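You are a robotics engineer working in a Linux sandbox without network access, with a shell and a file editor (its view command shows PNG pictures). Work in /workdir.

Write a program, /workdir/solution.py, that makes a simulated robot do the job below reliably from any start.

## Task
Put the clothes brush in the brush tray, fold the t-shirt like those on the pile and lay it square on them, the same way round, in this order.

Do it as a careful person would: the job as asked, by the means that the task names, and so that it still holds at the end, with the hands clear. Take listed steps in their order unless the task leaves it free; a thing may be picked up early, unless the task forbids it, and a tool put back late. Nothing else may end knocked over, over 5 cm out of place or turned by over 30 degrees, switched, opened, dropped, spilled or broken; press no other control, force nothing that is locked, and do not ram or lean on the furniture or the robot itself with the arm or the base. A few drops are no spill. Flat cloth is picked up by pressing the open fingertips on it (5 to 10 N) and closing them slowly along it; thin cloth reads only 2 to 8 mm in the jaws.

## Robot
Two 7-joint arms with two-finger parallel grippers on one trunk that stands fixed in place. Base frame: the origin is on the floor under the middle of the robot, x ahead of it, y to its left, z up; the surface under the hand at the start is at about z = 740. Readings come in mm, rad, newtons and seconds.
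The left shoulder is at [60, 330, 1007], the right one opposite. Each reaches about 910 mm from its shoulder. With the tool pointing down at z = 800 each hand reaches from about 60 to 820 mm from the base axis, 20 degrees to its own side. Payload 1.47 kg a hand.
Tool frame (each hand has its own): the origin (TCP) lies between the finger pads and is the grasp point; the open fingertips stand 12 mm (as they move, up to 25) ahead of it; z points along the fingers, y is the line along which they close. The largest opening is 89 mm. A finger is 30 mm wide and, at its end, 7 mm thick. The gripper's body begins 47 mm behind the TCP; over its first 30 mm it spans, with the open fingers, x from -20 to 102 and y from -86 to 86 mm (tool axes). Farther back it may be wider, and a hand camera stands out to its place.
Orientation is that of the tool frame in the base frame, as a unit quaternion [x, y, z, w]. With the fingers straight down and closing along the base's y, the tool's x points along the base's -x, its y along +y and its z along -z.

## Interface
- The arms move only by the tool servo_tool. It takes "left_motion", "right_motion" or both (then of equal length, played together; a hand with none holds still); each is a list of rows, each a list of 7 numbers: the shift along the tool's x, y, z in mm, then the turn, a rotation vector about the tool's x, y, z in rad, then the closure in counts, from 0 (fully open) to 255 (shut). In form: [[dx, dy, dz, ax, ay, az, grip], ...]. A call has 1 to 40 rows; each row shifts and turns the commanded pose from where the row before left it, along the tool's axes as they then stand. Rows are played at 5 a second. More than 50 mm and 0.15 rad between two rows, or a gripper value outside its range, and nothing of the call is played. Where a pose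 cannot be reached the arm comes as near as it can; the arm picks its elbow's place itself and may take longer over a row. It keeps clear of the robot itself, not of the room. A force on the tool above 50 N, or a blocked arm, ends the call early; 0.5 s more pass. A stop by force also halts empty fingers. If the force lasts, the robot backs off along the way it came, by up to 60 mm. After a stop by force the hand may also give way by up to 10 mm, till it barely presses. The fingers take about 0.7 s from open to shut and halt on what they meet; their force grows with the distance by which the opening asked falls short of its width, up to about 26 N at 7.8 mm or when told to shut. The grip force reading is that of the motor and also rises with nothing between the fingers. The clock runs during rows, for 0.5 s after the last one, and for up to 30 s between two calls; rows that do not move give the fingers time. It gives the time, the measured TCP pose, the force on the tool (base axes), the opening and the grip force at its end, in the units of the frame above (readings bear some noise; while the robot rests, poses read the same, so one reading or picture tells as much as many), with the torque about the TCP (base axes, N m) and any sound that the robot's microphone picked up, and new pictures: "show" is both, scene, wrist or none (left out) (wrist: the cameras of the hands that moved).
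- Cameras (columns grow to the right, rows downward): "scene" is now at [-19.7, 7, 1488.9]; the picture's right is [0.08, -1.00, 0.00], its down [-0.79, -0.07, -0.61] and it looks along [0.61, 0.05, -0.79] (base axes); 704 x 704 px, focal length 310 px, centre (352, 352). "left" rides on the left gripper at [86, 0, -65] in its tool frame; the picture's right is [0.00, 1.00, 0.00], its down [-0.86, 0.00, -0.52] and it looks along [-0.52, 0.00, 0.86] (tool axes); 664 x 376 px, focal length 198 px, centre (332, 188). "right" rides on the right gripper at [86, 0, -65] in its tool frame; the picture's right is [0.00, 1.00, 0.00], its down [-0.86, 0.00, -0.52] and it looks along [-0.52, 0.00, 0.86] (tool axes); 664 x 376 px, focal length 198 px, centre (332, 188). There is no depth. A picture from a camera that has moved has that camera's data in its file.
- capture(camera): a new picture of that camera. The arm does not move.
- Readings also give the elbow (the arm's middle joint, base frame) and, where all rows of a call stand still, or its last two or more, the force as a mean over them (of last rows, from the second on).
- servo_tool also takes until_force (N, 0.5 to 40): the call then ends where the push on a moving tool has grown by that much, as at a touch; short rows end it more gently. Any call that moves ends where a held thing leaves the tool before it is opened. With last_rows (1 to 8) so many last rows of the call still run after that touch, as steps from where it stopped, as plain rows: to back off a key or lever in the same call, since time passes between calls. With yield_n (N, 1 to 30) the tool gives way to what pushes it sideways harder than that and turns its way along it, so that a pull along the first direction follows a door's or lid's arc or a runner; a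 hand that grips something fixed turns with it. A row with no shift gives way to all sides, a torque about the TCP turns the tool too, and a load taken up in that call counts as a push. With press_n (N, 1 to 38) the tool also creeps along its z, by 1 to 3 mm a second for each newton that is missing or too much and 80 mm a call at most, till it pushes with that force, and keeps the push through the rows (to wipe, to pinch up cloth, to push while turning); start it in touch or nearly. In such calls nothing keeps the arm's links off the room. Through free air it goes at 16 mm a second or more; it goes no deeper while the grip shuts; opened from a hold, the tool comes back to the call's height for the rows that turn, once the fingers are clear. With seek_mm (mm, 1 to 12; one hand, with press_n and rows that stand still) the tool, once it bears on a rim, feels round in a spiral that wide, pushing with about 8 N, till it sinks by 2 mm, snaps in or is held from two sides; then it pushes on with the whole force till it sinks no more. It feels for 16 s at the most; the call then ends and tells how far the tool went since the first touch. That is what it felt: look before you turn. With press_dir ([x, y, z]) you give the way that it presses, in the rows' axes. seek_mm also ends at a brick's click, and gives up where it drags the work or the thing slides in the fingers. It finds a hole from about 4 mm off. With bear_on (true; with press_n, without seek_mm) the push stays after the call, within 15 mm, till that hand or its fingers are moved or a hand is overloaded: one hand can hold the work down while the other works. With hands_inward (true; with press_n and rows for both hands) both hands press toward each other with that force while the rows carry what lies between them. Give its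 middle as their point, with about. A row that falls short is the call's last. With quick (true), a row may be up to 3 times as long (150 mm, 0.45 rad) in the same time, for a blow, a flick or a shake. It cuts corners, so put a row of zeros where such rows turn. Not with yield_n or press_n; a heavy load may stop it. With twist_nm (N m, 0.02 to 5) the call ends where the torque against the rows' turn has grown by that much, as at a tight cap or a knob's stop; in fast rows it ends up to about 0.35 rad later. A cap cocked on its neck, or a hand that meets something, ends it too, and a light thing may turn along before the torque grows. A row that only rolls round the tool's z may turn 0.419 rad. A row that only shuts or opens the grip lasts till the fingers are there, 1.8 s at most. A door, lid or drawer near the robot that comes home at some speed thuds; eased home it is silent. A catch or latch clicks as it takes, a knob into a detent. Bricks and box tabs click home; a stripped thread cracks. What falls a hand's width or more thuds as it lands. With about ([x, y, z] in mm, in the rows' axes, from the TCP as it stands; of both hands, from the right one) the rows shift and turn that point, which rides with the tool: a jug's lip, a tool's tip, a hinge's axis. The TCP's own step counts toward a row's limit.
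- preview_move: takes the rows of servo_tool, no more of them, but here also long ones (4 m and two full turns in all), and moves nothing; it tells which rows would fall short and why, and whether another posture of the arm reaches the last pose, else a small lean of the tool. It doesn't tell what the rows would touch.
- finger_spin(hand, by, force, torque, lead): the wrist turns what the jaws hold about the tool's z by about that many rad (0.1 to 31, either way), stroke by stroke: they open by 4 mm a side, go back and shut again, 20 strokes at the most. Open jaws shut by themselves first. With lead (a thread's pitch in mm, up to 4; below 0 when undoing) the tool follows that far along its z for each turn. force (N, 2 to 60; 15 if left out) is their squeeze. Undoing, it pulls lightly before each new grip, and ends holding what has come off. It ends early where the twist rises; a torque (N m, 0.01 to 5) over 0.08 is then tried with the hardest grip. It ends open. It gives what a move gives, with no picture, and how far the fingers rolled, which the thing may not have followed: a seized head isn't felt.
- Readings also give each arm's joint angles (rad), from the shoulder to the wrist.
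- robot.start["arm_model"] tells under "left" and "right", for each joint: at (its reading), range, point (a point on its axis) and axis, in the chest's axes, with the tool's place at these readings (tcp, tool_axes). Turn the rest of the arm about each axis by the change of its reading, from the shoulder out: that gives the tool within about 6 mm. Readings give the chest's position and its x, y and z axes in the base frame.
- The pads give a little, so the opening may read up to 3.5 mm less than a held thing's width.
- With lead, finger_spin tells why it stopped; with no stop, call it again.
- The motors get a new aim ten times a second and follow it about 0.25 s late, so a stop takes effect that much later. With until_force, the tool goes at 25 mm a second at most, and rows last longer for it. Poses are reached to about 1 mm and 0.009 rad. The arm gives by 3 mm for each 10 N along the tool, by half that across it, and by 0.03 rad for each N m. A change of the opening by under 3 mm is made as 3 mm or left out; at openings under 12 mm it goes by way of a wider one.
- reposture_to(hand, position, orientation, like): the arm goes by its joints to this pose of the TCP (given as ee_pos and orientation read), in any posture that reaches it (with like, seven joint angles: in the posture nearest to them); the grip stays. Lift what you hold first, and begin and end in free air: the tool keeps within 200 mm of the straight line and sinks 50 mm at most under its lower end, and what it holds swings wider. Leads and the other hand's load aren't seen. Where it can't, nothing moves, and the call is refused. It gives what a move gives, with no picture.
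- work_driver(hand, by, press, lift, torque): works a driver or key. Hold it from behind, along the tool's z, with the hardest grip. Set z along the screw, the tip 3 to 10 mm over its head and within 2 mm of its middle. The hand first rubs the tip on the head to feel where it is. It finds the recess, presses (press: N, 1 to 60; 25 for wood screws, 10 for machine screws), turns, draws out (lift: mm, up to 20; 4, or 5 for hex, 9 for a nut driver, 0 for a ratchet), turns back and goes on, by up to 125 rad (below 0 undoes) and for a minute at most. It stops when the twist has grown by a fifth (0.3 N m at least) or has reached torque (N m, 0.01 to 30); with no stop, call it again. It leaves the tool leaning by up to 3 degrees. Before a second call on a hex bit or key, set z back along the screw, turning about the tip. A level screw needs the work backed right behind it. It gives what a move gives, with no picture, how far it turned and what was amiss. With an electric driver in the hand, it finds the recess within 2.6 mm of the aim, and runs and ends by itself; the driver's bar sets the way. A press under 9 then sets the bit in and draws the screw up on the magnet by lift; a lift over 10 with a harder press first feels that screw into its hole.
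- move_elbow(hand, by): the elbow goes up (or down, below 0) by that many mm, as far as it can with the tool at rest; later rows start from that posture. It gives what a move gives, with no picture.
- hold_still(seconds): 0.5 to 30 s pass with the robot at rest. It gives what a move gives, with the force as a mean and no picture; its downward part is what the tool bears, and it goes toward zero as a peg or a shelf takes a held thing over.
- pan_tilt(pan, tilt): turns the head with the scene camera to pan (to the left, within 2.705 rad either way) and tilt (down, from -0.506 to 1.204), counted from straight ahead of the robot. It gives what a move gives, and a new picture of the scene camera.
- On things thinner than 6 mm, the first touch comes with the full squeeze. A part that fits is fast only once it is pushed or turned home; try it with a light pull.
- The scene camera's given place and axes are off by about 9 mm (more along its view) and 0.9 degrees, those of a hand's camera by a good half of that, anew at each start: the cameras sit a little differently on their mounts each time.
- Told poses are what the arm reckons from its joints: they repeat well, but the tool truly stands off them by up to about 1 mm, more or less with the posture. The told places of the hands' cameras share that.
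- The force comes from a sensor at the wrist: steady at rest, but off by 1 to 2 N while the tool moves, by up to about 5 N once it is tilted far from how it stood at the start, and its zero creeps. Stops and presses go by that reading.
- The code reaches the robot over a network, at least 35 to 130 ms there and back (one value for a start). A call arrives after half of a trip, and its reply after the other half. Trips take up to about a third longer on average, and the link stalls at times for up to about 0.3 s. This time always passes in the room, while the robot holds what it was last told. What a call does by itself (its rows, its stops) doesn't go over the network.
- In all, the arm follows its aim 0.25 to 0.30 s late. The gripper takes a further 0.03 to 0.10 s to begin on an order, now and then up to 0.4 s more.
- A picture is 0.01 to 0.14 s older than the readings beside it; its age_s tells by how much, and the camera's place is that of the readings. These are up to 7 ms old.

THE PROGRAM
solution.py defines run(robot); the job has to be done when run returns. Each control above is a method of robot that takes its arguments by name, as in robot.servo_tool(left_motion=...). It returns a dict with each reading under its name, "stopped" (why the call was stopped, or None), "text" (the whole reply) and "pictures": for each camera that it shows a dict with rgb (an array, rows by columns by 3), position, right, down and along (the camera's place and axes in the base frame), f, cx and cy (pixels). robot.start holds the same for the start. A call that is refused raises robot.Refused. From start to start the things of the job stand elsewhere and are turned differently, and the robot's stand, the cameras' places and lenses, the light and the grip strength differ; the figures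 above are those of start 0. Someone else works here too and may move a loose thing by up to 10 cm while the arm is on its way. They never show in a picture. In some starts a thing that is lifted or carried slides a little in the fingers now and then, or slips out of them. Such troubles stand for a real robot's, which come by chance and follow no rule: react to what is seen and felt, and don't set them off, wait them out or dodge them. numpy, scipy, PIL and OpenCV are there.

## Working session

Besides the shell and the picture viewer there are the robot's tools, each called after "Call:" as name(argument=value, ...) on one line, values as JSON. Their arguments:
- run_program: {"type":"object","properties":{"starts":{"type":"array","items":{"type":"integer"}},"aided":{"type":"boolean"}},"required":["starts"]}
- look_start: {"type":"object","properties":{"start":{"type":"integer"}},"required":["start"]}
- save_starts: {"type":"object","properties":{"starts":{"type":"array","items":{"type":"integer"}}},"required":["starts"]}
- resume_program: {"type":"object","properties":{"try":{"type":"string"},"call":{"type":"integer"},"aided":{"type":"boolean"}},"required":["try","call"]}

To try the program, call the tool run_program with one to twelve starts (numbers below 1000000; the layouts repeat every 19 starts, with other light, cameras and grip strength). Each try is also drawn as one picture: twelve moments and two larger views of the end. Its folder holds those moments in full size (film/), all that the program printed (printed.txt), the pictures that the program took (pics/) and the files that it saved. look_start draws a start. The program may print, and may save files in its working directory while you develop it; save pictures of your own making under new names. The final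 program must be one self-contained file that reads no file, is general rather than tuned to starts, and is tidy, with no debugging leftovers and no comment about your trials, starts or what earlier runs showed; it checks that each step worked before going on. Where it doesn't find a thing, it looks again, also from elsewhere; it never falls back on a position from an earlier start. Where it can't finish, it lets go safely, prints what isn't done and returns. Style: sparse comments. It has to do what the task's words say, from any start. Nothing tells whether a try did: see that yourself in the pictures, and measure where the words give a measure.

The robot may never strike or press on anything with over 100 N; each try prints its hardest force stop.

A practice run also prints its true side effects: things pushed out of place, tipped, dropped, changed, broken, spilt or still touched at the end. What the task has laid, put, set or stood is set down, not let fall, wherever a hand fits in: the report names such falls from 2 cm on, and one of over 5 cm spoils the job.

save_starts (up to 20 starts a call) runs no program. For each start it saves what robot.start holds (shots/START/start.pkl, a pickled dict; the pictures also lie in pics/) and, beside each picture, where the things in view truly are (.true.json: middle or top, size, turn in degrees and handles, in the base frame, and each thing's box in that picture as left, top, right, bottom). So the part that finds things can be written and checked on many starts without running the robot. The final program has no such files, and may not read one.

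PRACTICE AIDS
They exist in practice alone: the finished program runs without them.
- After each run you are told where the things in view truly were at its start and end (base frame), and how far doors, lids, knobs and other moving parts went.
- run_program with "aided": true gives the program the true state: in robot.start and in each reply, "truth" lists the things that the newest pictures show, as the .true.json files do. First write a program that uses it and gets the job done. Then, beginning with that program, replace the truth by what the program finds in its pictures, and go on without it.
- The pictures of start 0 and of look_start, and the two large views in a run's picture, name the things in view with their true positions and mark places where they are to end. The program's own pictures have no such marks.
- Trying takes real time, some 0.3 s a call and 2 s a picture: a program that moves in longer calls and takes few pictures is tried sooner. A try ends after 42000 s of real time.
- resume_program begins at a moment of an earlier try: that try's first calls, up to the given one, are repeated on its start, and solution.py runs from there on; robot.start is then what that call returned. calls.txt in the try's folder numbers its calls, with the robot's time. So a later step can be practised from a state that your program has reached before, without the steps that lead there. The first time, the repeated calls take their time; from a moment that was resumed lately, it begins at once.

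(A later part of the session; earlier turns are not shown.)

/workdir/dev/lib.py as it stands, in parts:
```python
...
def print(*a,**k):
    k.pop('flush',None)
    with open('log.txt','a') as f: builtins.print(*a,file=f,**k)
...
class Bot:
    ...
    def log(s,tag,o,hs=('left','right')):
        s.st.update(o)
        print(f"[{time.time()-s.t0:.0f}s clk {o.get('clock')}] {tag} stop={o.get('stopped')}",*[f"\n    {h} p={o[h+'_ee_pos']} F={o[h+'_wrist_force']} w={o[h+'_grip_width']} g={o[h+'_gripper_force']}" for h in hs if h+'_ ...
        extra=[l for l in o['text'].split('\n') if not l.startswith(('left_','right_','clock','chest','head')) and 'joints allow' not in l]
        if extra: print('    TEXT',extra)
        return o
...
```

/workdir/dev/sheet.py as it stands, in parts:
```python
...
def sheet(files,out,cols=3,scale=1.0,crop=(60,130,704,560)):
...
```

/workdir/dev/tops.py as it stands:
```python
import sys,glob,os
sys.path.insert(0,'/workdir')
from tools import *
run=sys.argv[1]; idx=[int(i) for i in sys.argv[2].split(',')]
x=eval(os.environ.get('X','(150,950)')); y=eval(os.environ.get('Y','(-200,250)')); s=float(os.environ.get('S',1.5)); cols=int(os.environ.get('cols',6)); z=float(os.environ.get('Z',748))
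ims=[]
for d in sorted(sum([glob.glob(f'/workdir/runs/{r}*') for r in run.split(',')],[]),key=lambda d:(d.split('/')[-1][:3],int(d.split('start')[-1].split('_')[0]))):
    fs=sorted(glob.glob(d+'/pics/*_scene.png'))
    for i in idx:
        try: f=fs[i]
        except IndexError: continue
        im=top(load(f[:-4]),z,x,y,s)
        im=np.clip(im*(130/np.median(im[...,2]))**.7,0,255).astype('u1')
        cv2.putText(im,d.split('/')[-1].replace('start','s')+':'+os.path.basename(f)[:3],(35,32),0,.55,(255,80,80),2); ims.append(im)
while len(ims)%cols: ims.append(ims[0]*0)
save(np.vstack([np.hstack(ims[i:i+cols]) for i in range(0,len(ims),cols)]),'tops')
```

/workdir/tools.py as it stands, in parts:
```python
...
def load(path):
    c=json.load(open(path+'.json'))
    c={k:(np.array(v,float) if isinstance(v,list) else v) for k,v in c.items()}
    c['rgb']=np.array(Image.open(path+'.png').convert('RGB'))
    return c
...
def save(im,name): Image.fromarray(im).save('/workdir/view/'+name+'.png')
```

View /workdir/view/sheet.png

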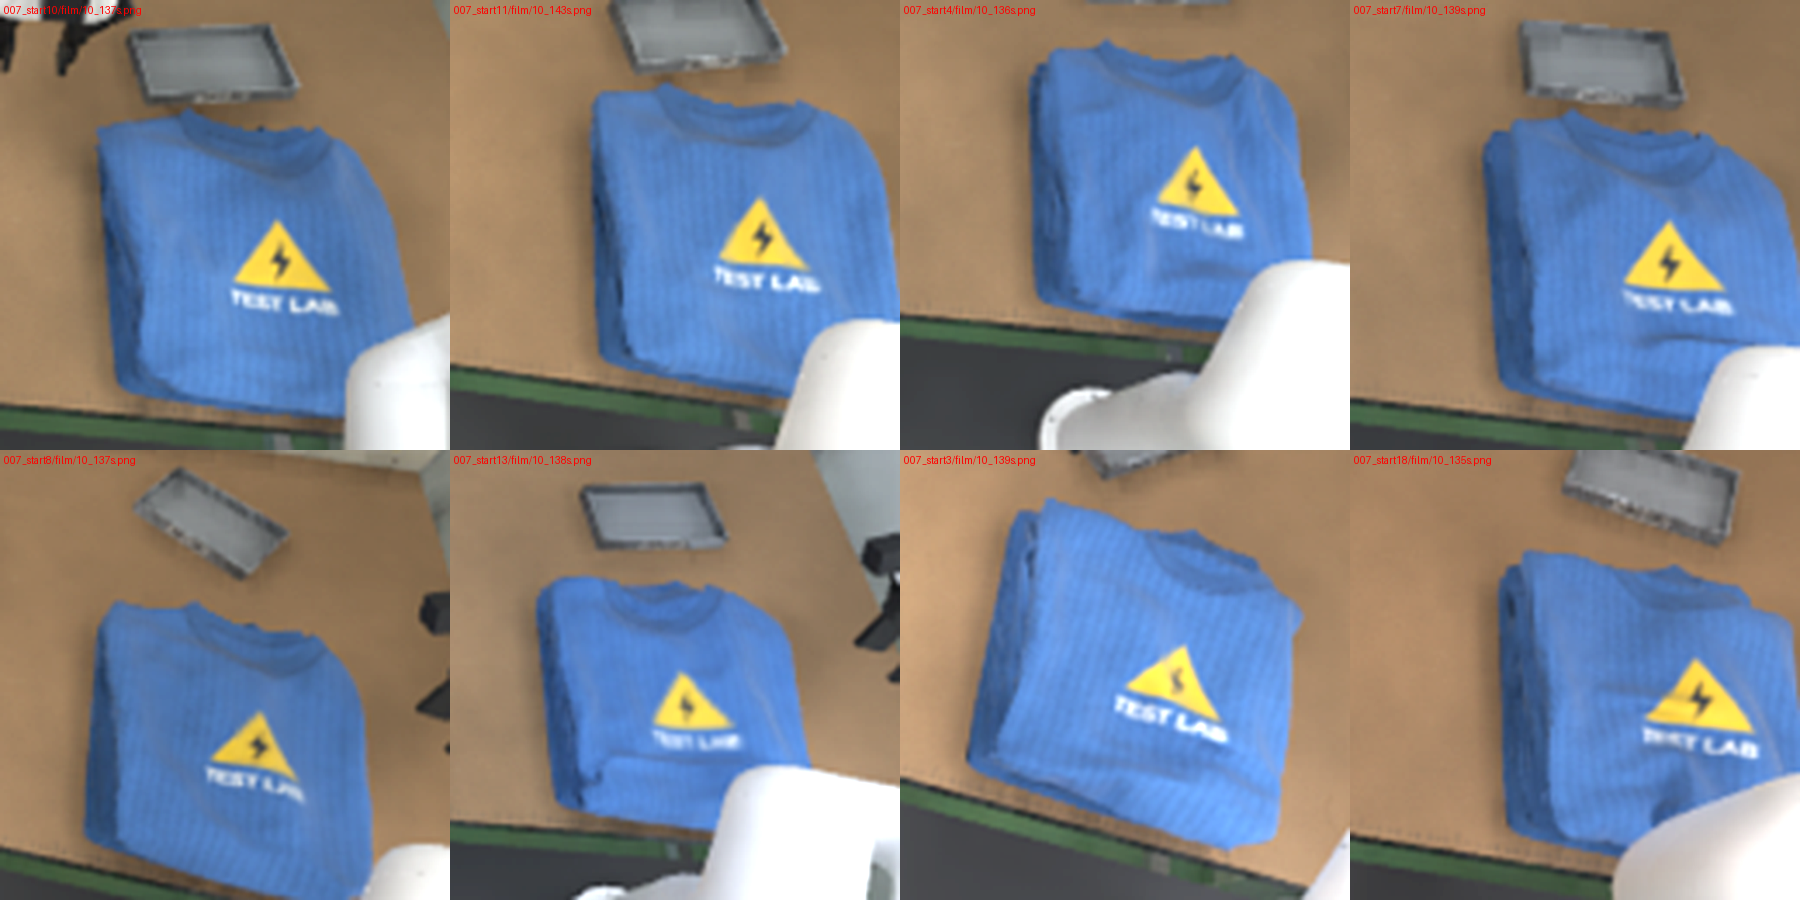

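View /workdir/view/sheet2.png

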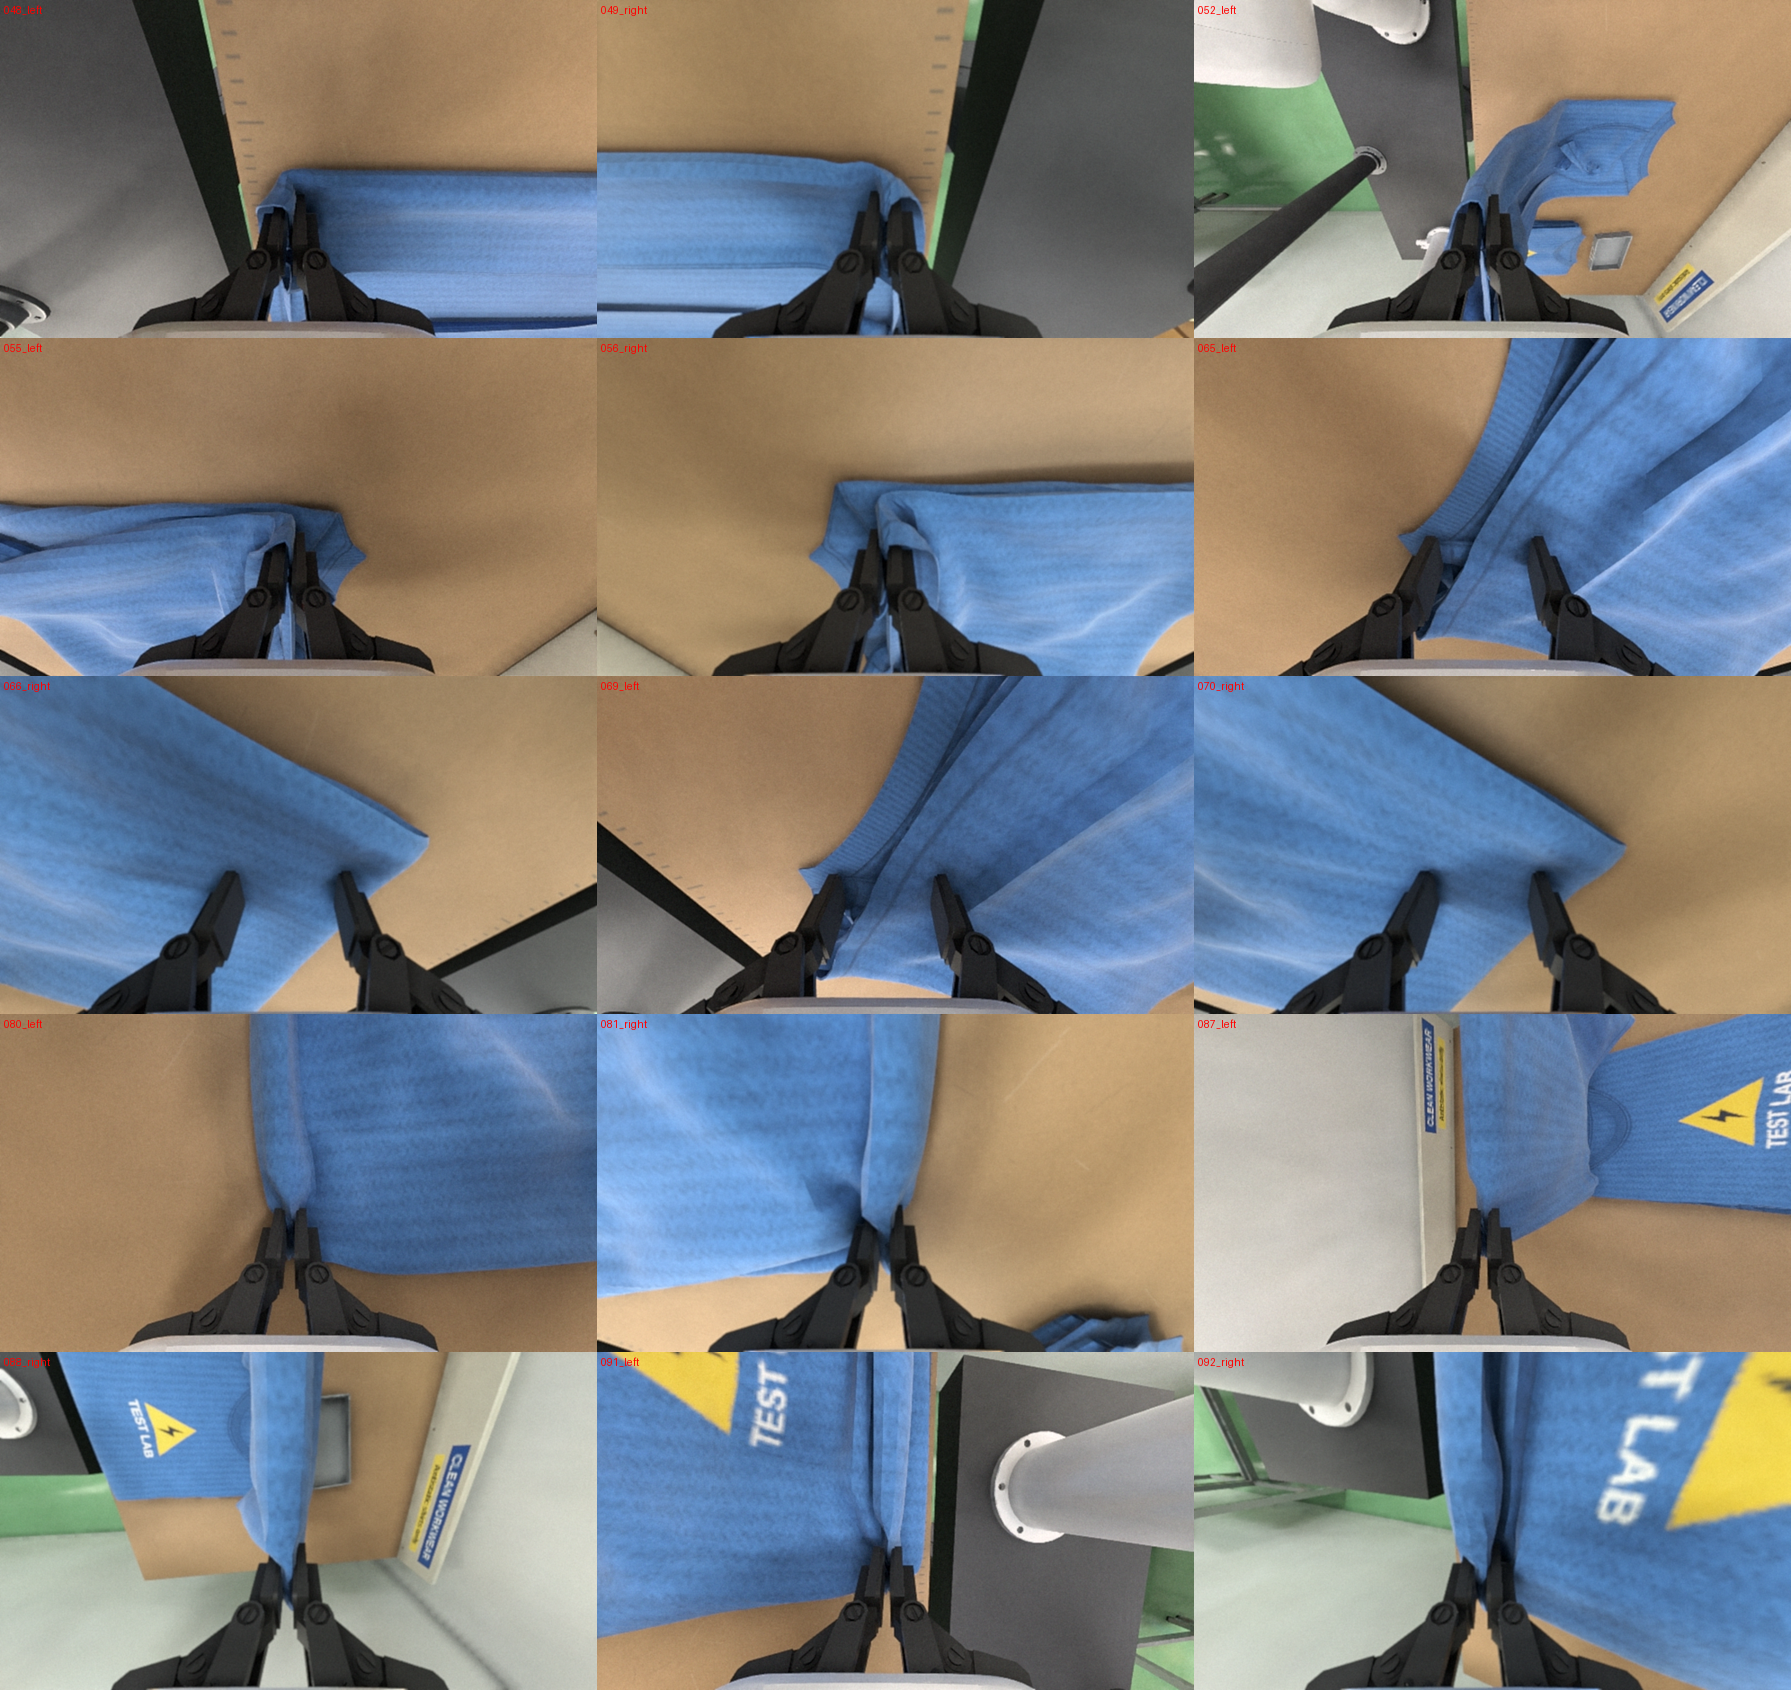

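```bash
cd /workdir; X="(150,950)" Y="(-180,230)" S=1.35 cols=6 python dev/tops.py 007 5; cp view/tops.png view/t5.png; python - <<'E'
import sys,glob
from PIL import Image,ImageDraw
W=Image.new('RGB',(4*480,3*330))
for k,s in enumerate((0,1,2,3,4,7,8,10,11,13,15,18)):
    fs=sorted(glob.glob(f'runs/007_start{s}/pics/05[23]_left.png'))
    im=Image.open(fs[0]).convert('RGB').crop((280,80,560,272)).resize((480,330),Image.LANCZOS)
    ImageDraw.Draw(im).text((4,4),fs[0][5:],fill=(255,0,0)); W.paste(im,((k%4)*480,(k//4)*330))
W.save('view/sheet.png')
E
```

```text
(no output)
```

View /workdir/view/t5.png

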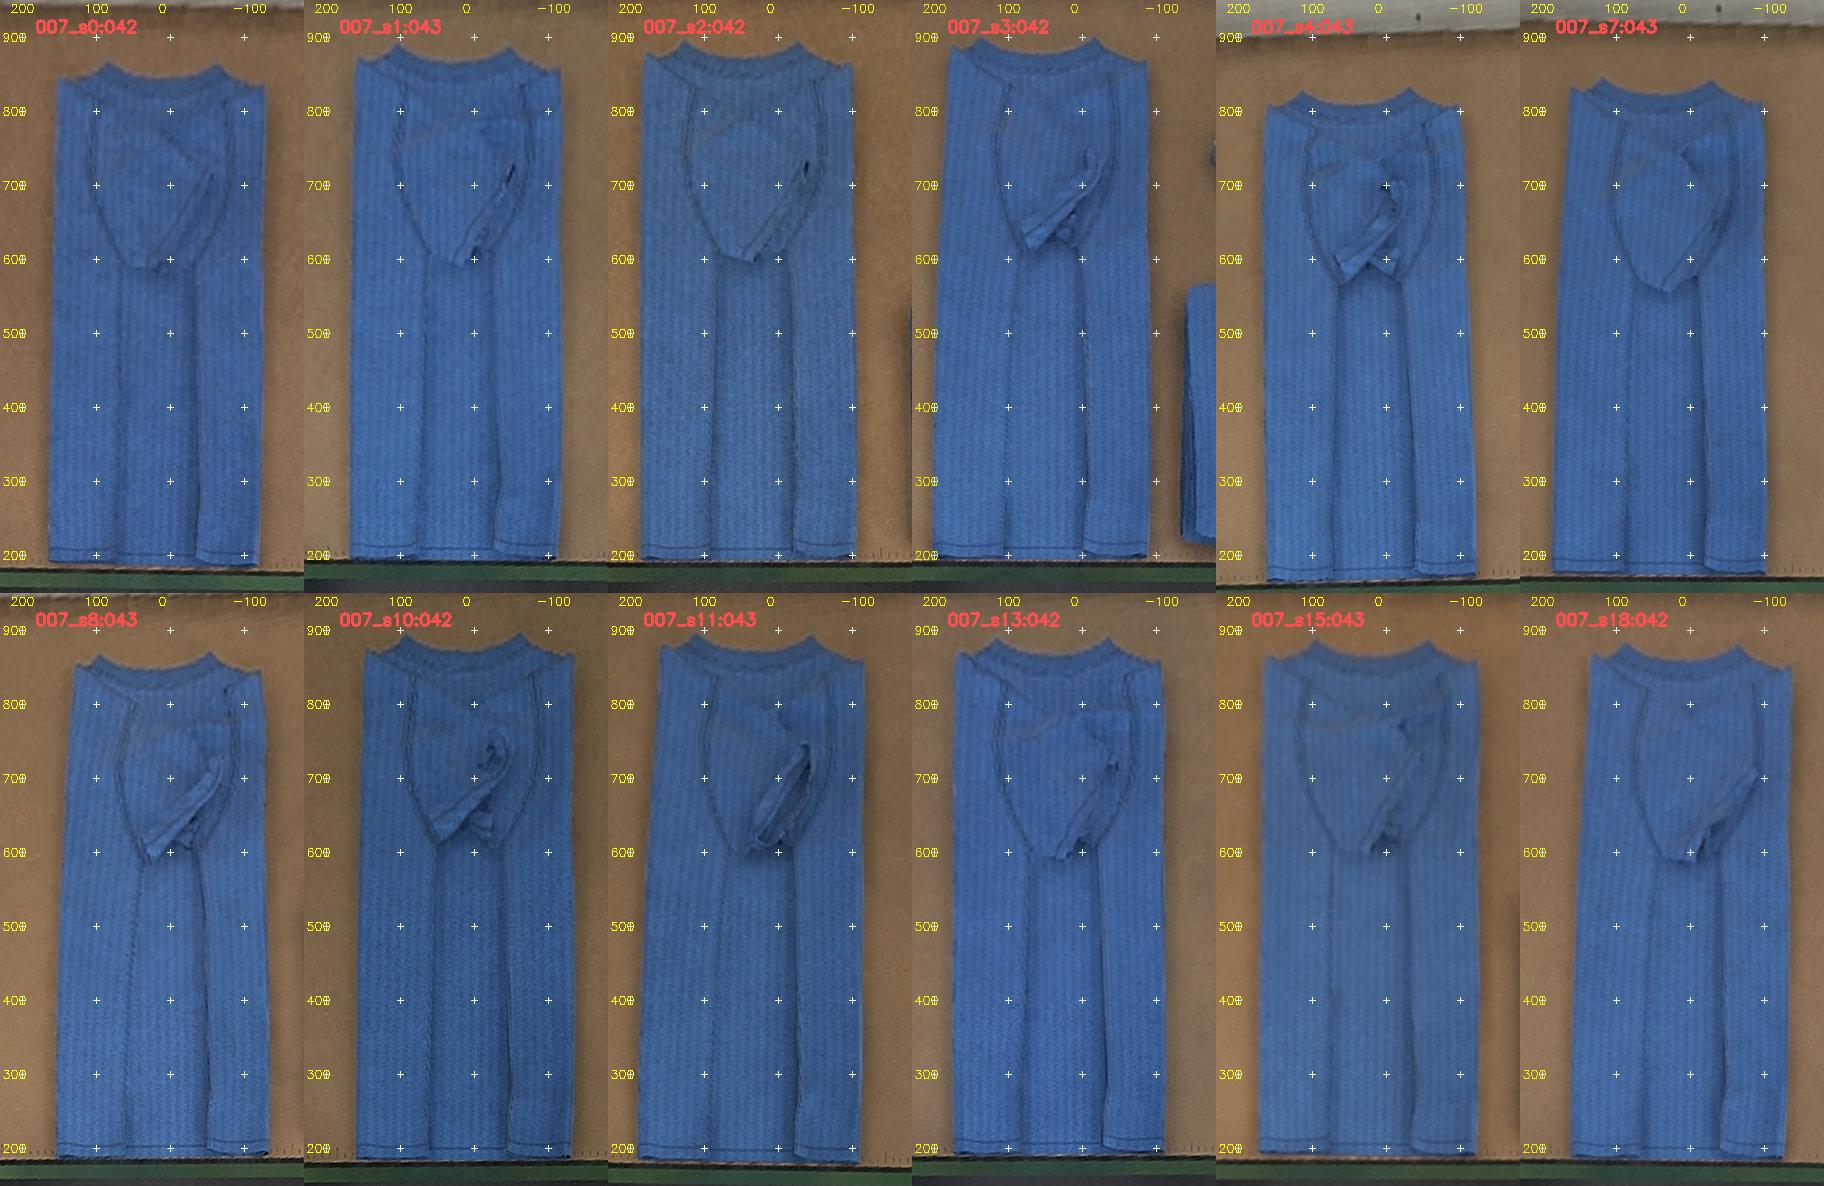

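View /workdir/view/sheet.png

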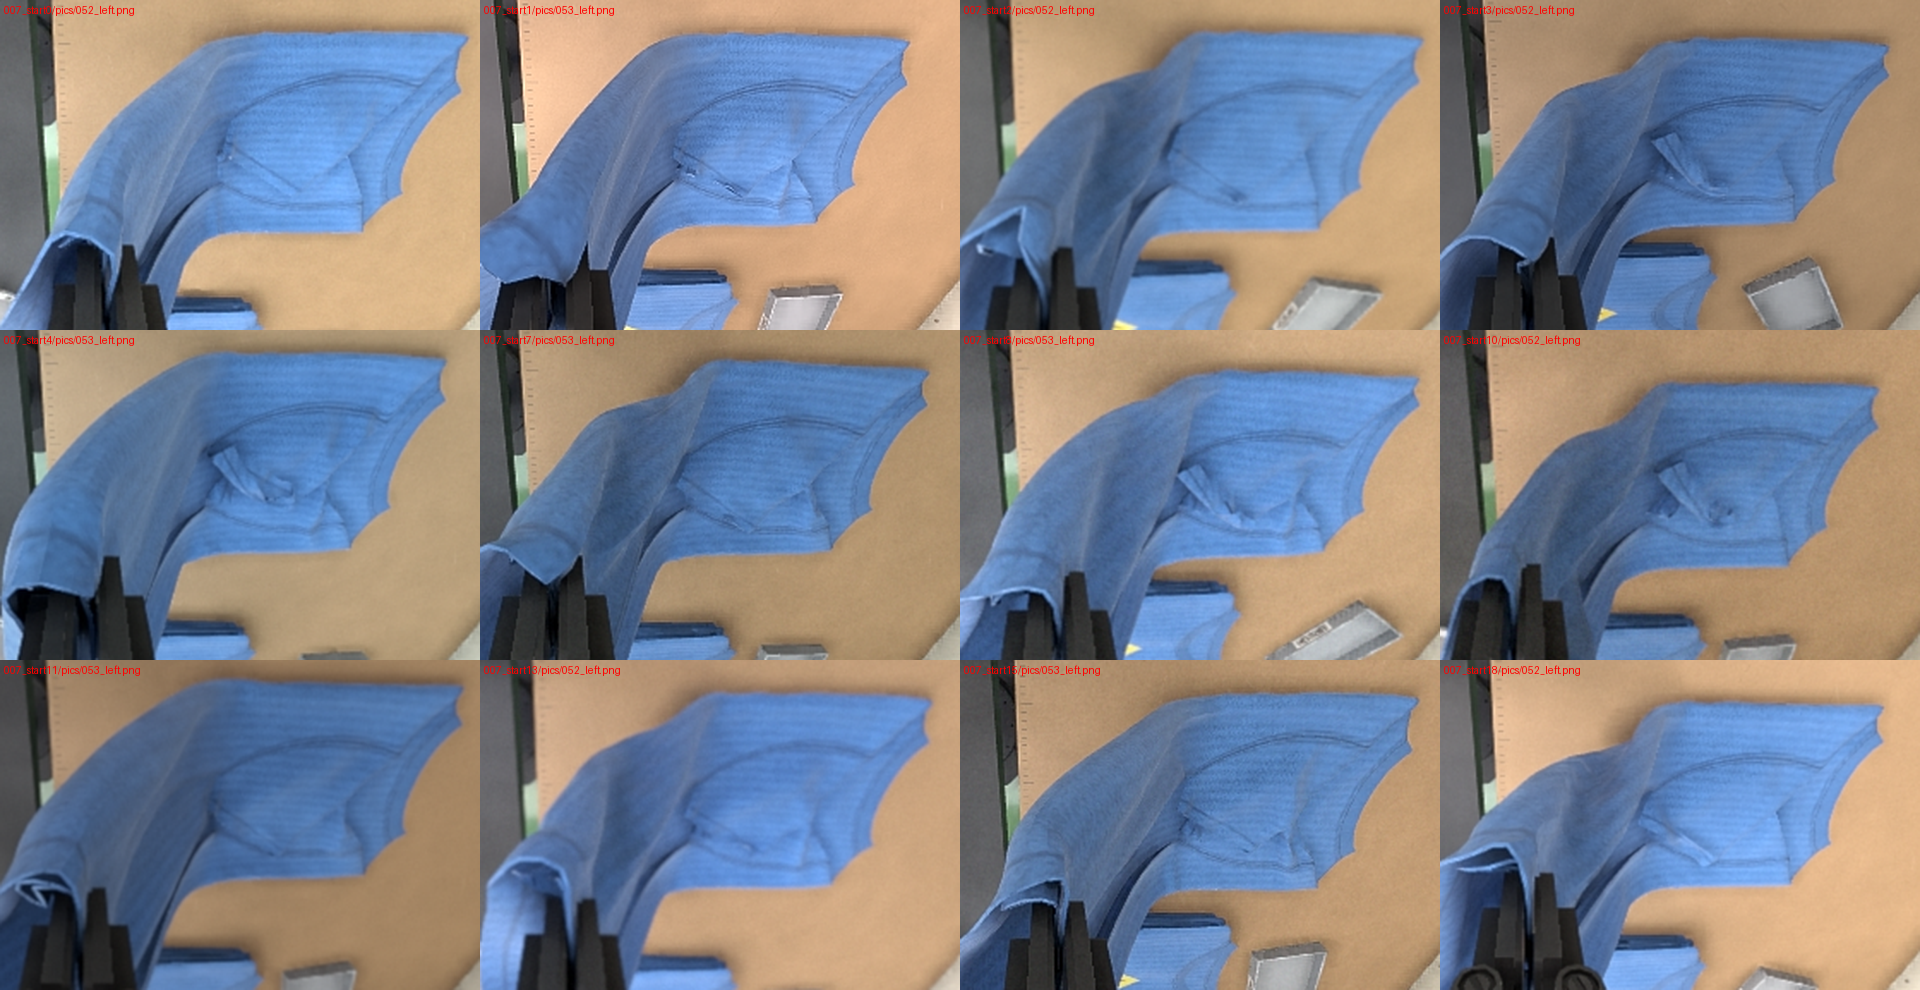

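```bash
cd /workdir; cat dev/kin.py; python - <<'E'
import json,glob
t=json.load(open(glob.glob('shots/10/pics/*scene.true.json')[0]))
for x in (t if isinstance(t,list) else t.get('things',t)): print(x)
E
for s in 0 1 2 3 4 7 8 10 11 13 15 18; do python - <<E
import re,ast
L=[ast.literal_eval(l.strip()[6:]) for l in open('runs/007_start$s/log.txt') if "TRUTH {'name'" in l]
print($s,[t['top_z'] for t in L], 'strip',L[1]['corners'],L[1]['own_corners'][:2],L[1]['neck'])
E
done
```

```text
import numpy as np, pickle
from scipy.spatial.transform import Rotation as Rot
D=pickle.load(open('/workdir/shots/0/start.pkl','rb'))
class Arm:
    def __init__(s,hand):
        m=D['arm_model'][hand]; s.q0=np.array(m['at']); s.rng=np.array(m['range'])
        s.pt=np.array(m['point'])+[0,0,1007]; s.ax=np.array(m['axis']); s.ax/=np.linalg.norm(s.ax,axis=1)[:,None]
        s.tcp=np.array(m['tcp'])+[0,0,1007]; s.R0=np.array(m['tool_axes']).T
    def fk(s,q):
        R=np.eye(3); t=np.zeros(3); P=[];A=[]
        for i in range(7):
            p=R@s.pt[i]+t; a=R@s.ax[i]; P.append(p);A.append(a)
            Q=Rot.from_rotvec(a*(q[i]-s.q0[i])).as_matrix()
            R=Q@R; t=Q@(t-p)+p
        return R@s.tcp+t,R@s.R0,np.array(P),np.array(A)
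    def ik(s,p,R,q=None,it=100):
        q=s.q0.copy() if q is None else q.copy()
        for _ in range(it):
            pp,RR,P,A=s.fk(q)
            e=np.r_[(p-pp)/300,Rot.from_matrix(R@RR.T).as_rotvec()]
            if np.abs(e).max()<1e-3: break
            J=np.r_[np.cross(A,pp-P).T/300,A.T]
            dq=J.T@np.linalg.solve(J@J.T+2e-3*np.eye(6),e)
            q=np.clip(q+dq*min(1,.3/np.abs(dq).max()),s.rng[:,0]+.03,s.rng[:,1]-.03)
        return q,np.linalg.norm(e[:3])*300+np.linalg.norm(e[3:])*300
ARM={h:Arm(h) for h in('left','right')}
DOWN=np.diag([1.,-1,-1])
def pose(yaw=0,lean=0,toward=0):
    t=np.radians(toward)
    return Rot.from_rotvec(np.radians(lean)*np.array([np.sin(t),-np.cos(t),0])).as_matrix()@Rot.from_euler('z',yaw,degrees=True).as_matrix()@DOWN
{'name': 'clothes brush', 'centre': [487.0, 500.0, 756.0], 'size': [140.0, 42.0, 33.0], 'yaw': -23.0, 'tilt': 0, 'foot_top_z': [740.0, 773.0], 'box': [159, 282, 209, 329]}
{'name': 'brush tray', 'top': [684.0, -395.0, 744.0], 'size': [188.0, 108.0], 'yaw': -82.0}
{'name': 'blue t-shirt', 'centre': [565.0, 120.0, 742.0], 'corners': [[198.0, -129.0, 742.0], [738.0, -252.0, 742.0], [738.0, 492.0, 742.0], [198.0, 369.0, 742.0]], 'top_z': 746.0, 'own_corners': [[198.0, -129.0, 742.0], [198.0, 369.0, 742.0], [748.0, 482.0, 741.0], [747.0, -242.0, 741.0]], 'lies_open': 1.0, 'neck': [878.0, 120.0, 742.0], 'box': [203, 209, 467, 440]}
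{'name': 'folded blue t-shirt', 'centre': [391.0, -372.0, 769.0], 'size': [286.0, 372.0, 20.0], 'yaw': -89.0, 'tilt': 0, 'foot_top_z': [760.0, 779.0], 'box': [474, 299, 630, 442]}
{'name': 'folded blue t-shirt', 'centre': [397.0, -368.0, 749.0], 'size': [286.0, 372.0, 20.0], 'yaw': -91.0, 'tilt': 0, 'foot_top_z': [736.0, 762.0], 'box': [472, 311, 618, 450]}
0 [763.0, 764.0, 1116.0, 781.0, 1131.0, 1133.0, 858.0, 857.0] strip [[194.0, -112.0, 749.0], [859.0, -109.0, 742.0], [863.0, 167.0, 743.0], [196.0, 174.0, 742.0]] [[202.0, -27.0, 760.0], [201.0, 79.0, 758.0]] [872.0, 29.0, 742.0]
1 [771.0, 768.0, 1123.0, 785.0, 1114.0, 1117.0, 855.0, 858.0] strip [[190.0, -112.0, 754.0], [856.0, -108.0, 743.0], [861.0, 156.0, 744.0], [190.0, 168.0, 742.0]] [[202.0, -25.0, 759.0], [195.0, 73.0, 758.0]] [867.0, 30.0, 742.0]
2 [762.0, 768.0, 1121.0, 789.0, 1100.0, 1109.0, 858.0, 870.0] strip [[193.0, -113.0, 751.0], [853.0, -112.0, 747.0], [862.0, 163.0, 744.0], [191.0, 172.0, 742.0]] [[199.0, -31.0, 759.0], [192.0, 80.0, 760.0]] [868.0, 37.0, 742.0]
3 [768.0, 771.0, 1122.0, 787.0, 785.0, 1128.0, 1134.0, 834.0, 831.0] strip [[193.0, -85.0, 752.0], [853.0, -82.0, 750.0], [867.0, 178.0, 745.0], [192.0, 201.0, 742.0]] [[200.0, 2.0, 759.0], [193.0, 107.0, 758.0]] [869.0, 65.0, 742.0]
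4 [768.0, 773.0, 1121.0, 784.0, 783.0, 1133.0, 1131.0, 831.0, 823.0] strip [[193.0, -115.0, 748.0], [859.0, -100.0, 742.0], [862.0, 164.0, 747.0], [191.0, 171.0, 742.0]] [[199.0, -30.0, 759.0], [192.0, 81.0, 760.0]] [869.0, 39.0, 742.0]
7 [766.0, 769.0, 1116.0, 790.0, 790.0, 1123.0, 1123.0, 836.0, 821.0] strip [[191.0, -112.0, 746.0], [852.0, -111.0, 750.0], [868.0, 150.0, 743.0], [193.0, 178.0, 742.0]] [[199.0, -27.0, 759.0], [195.0, 79.0, 757.0]] [869.0, 36.0, 742.0]
8 [769.0, 774.0, 1114.0, 787.0, 787.0, 1134.0, 1137.0, 833.0, 820.0] strip [[193.0, -117.0, 748.0], [853.0, -109.0, 750.0], [865.0, 147.0, 750.0], [190.0, 171.0, 742.0]] [[198.0, -32.0, 759.0], [191.0, 77.0, 757.0]] [868.0, 37.0, 742.0]
10 [771.0, 776.0, 1124.0, 788.0, 787.0, 1128.0, 1132.0, 827.0, 823.0] strip [[191.0, -112.0, 753.0], [850.0, -120.0, 749.0], [861.0, 152.0, 743.0], [193.0, 172.0, 742.0]] [[199.0, -27.0, 760.0], [194.0, 74.0, 758.0]] [867.0, 27.0, 742.0]
11 [767.0, 779.0, 1117.0, 793.0, 796.0, 1133.0, 1136.0, 831.0, 823.0] strip [[193.0, -116.0, 743.0], [853.0, -111.0, 751.0], [863.0, 155.0, 751.0], [193.0, 174.0, 742.0]] [[199.0, -28.0, 760.0], [195.0, 80.0, 757.0]] [869.0, 34.0, 742.0]
13 [770.0, 766.0, 1120.0, 789.0, 788.0, 1124.0, 1125.0, 832.0, 820.0] strip [[192.0, -111.0, 750.0], [853.0, -111.0, 747.0], [863.0, 163.0, 745.0], [191.0, 175.0, 742.0]] [[199.0, -27.0, 760.0], [193.0, 81.0, 759.0]] [868.0, 38.0, 742.0]
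15 [769.0, 768.0, 1114.0, 791.0, 789.0, 789.0, 789.0, 789.0, 789.0] strip [[193.0, -113.0, 750.0], [858.0, -111.0, 743.0], [861.0, 165.0, 743.0], [196.0, 173.0, 742.0]] [[200.0, -28.0, 760.0], [200.0, 80.0, 759.0]] [870.0, 27.0, 742.0]
18 [775.0, 774.0, 1123.0, 788.0, 788.0, 1100.0, 1116.0, 847.0, 833.0] strip [[192.0, -113.0, 753.0], [852.0, -117.0, 747.0], [862.0, 153.0, 751.0], [191.0, 169.0, 742.0]] [[202.0, -27.0, 759.0], [192.0, 75.0, 757.0]] [868.0, 31.0, 742.0]
```

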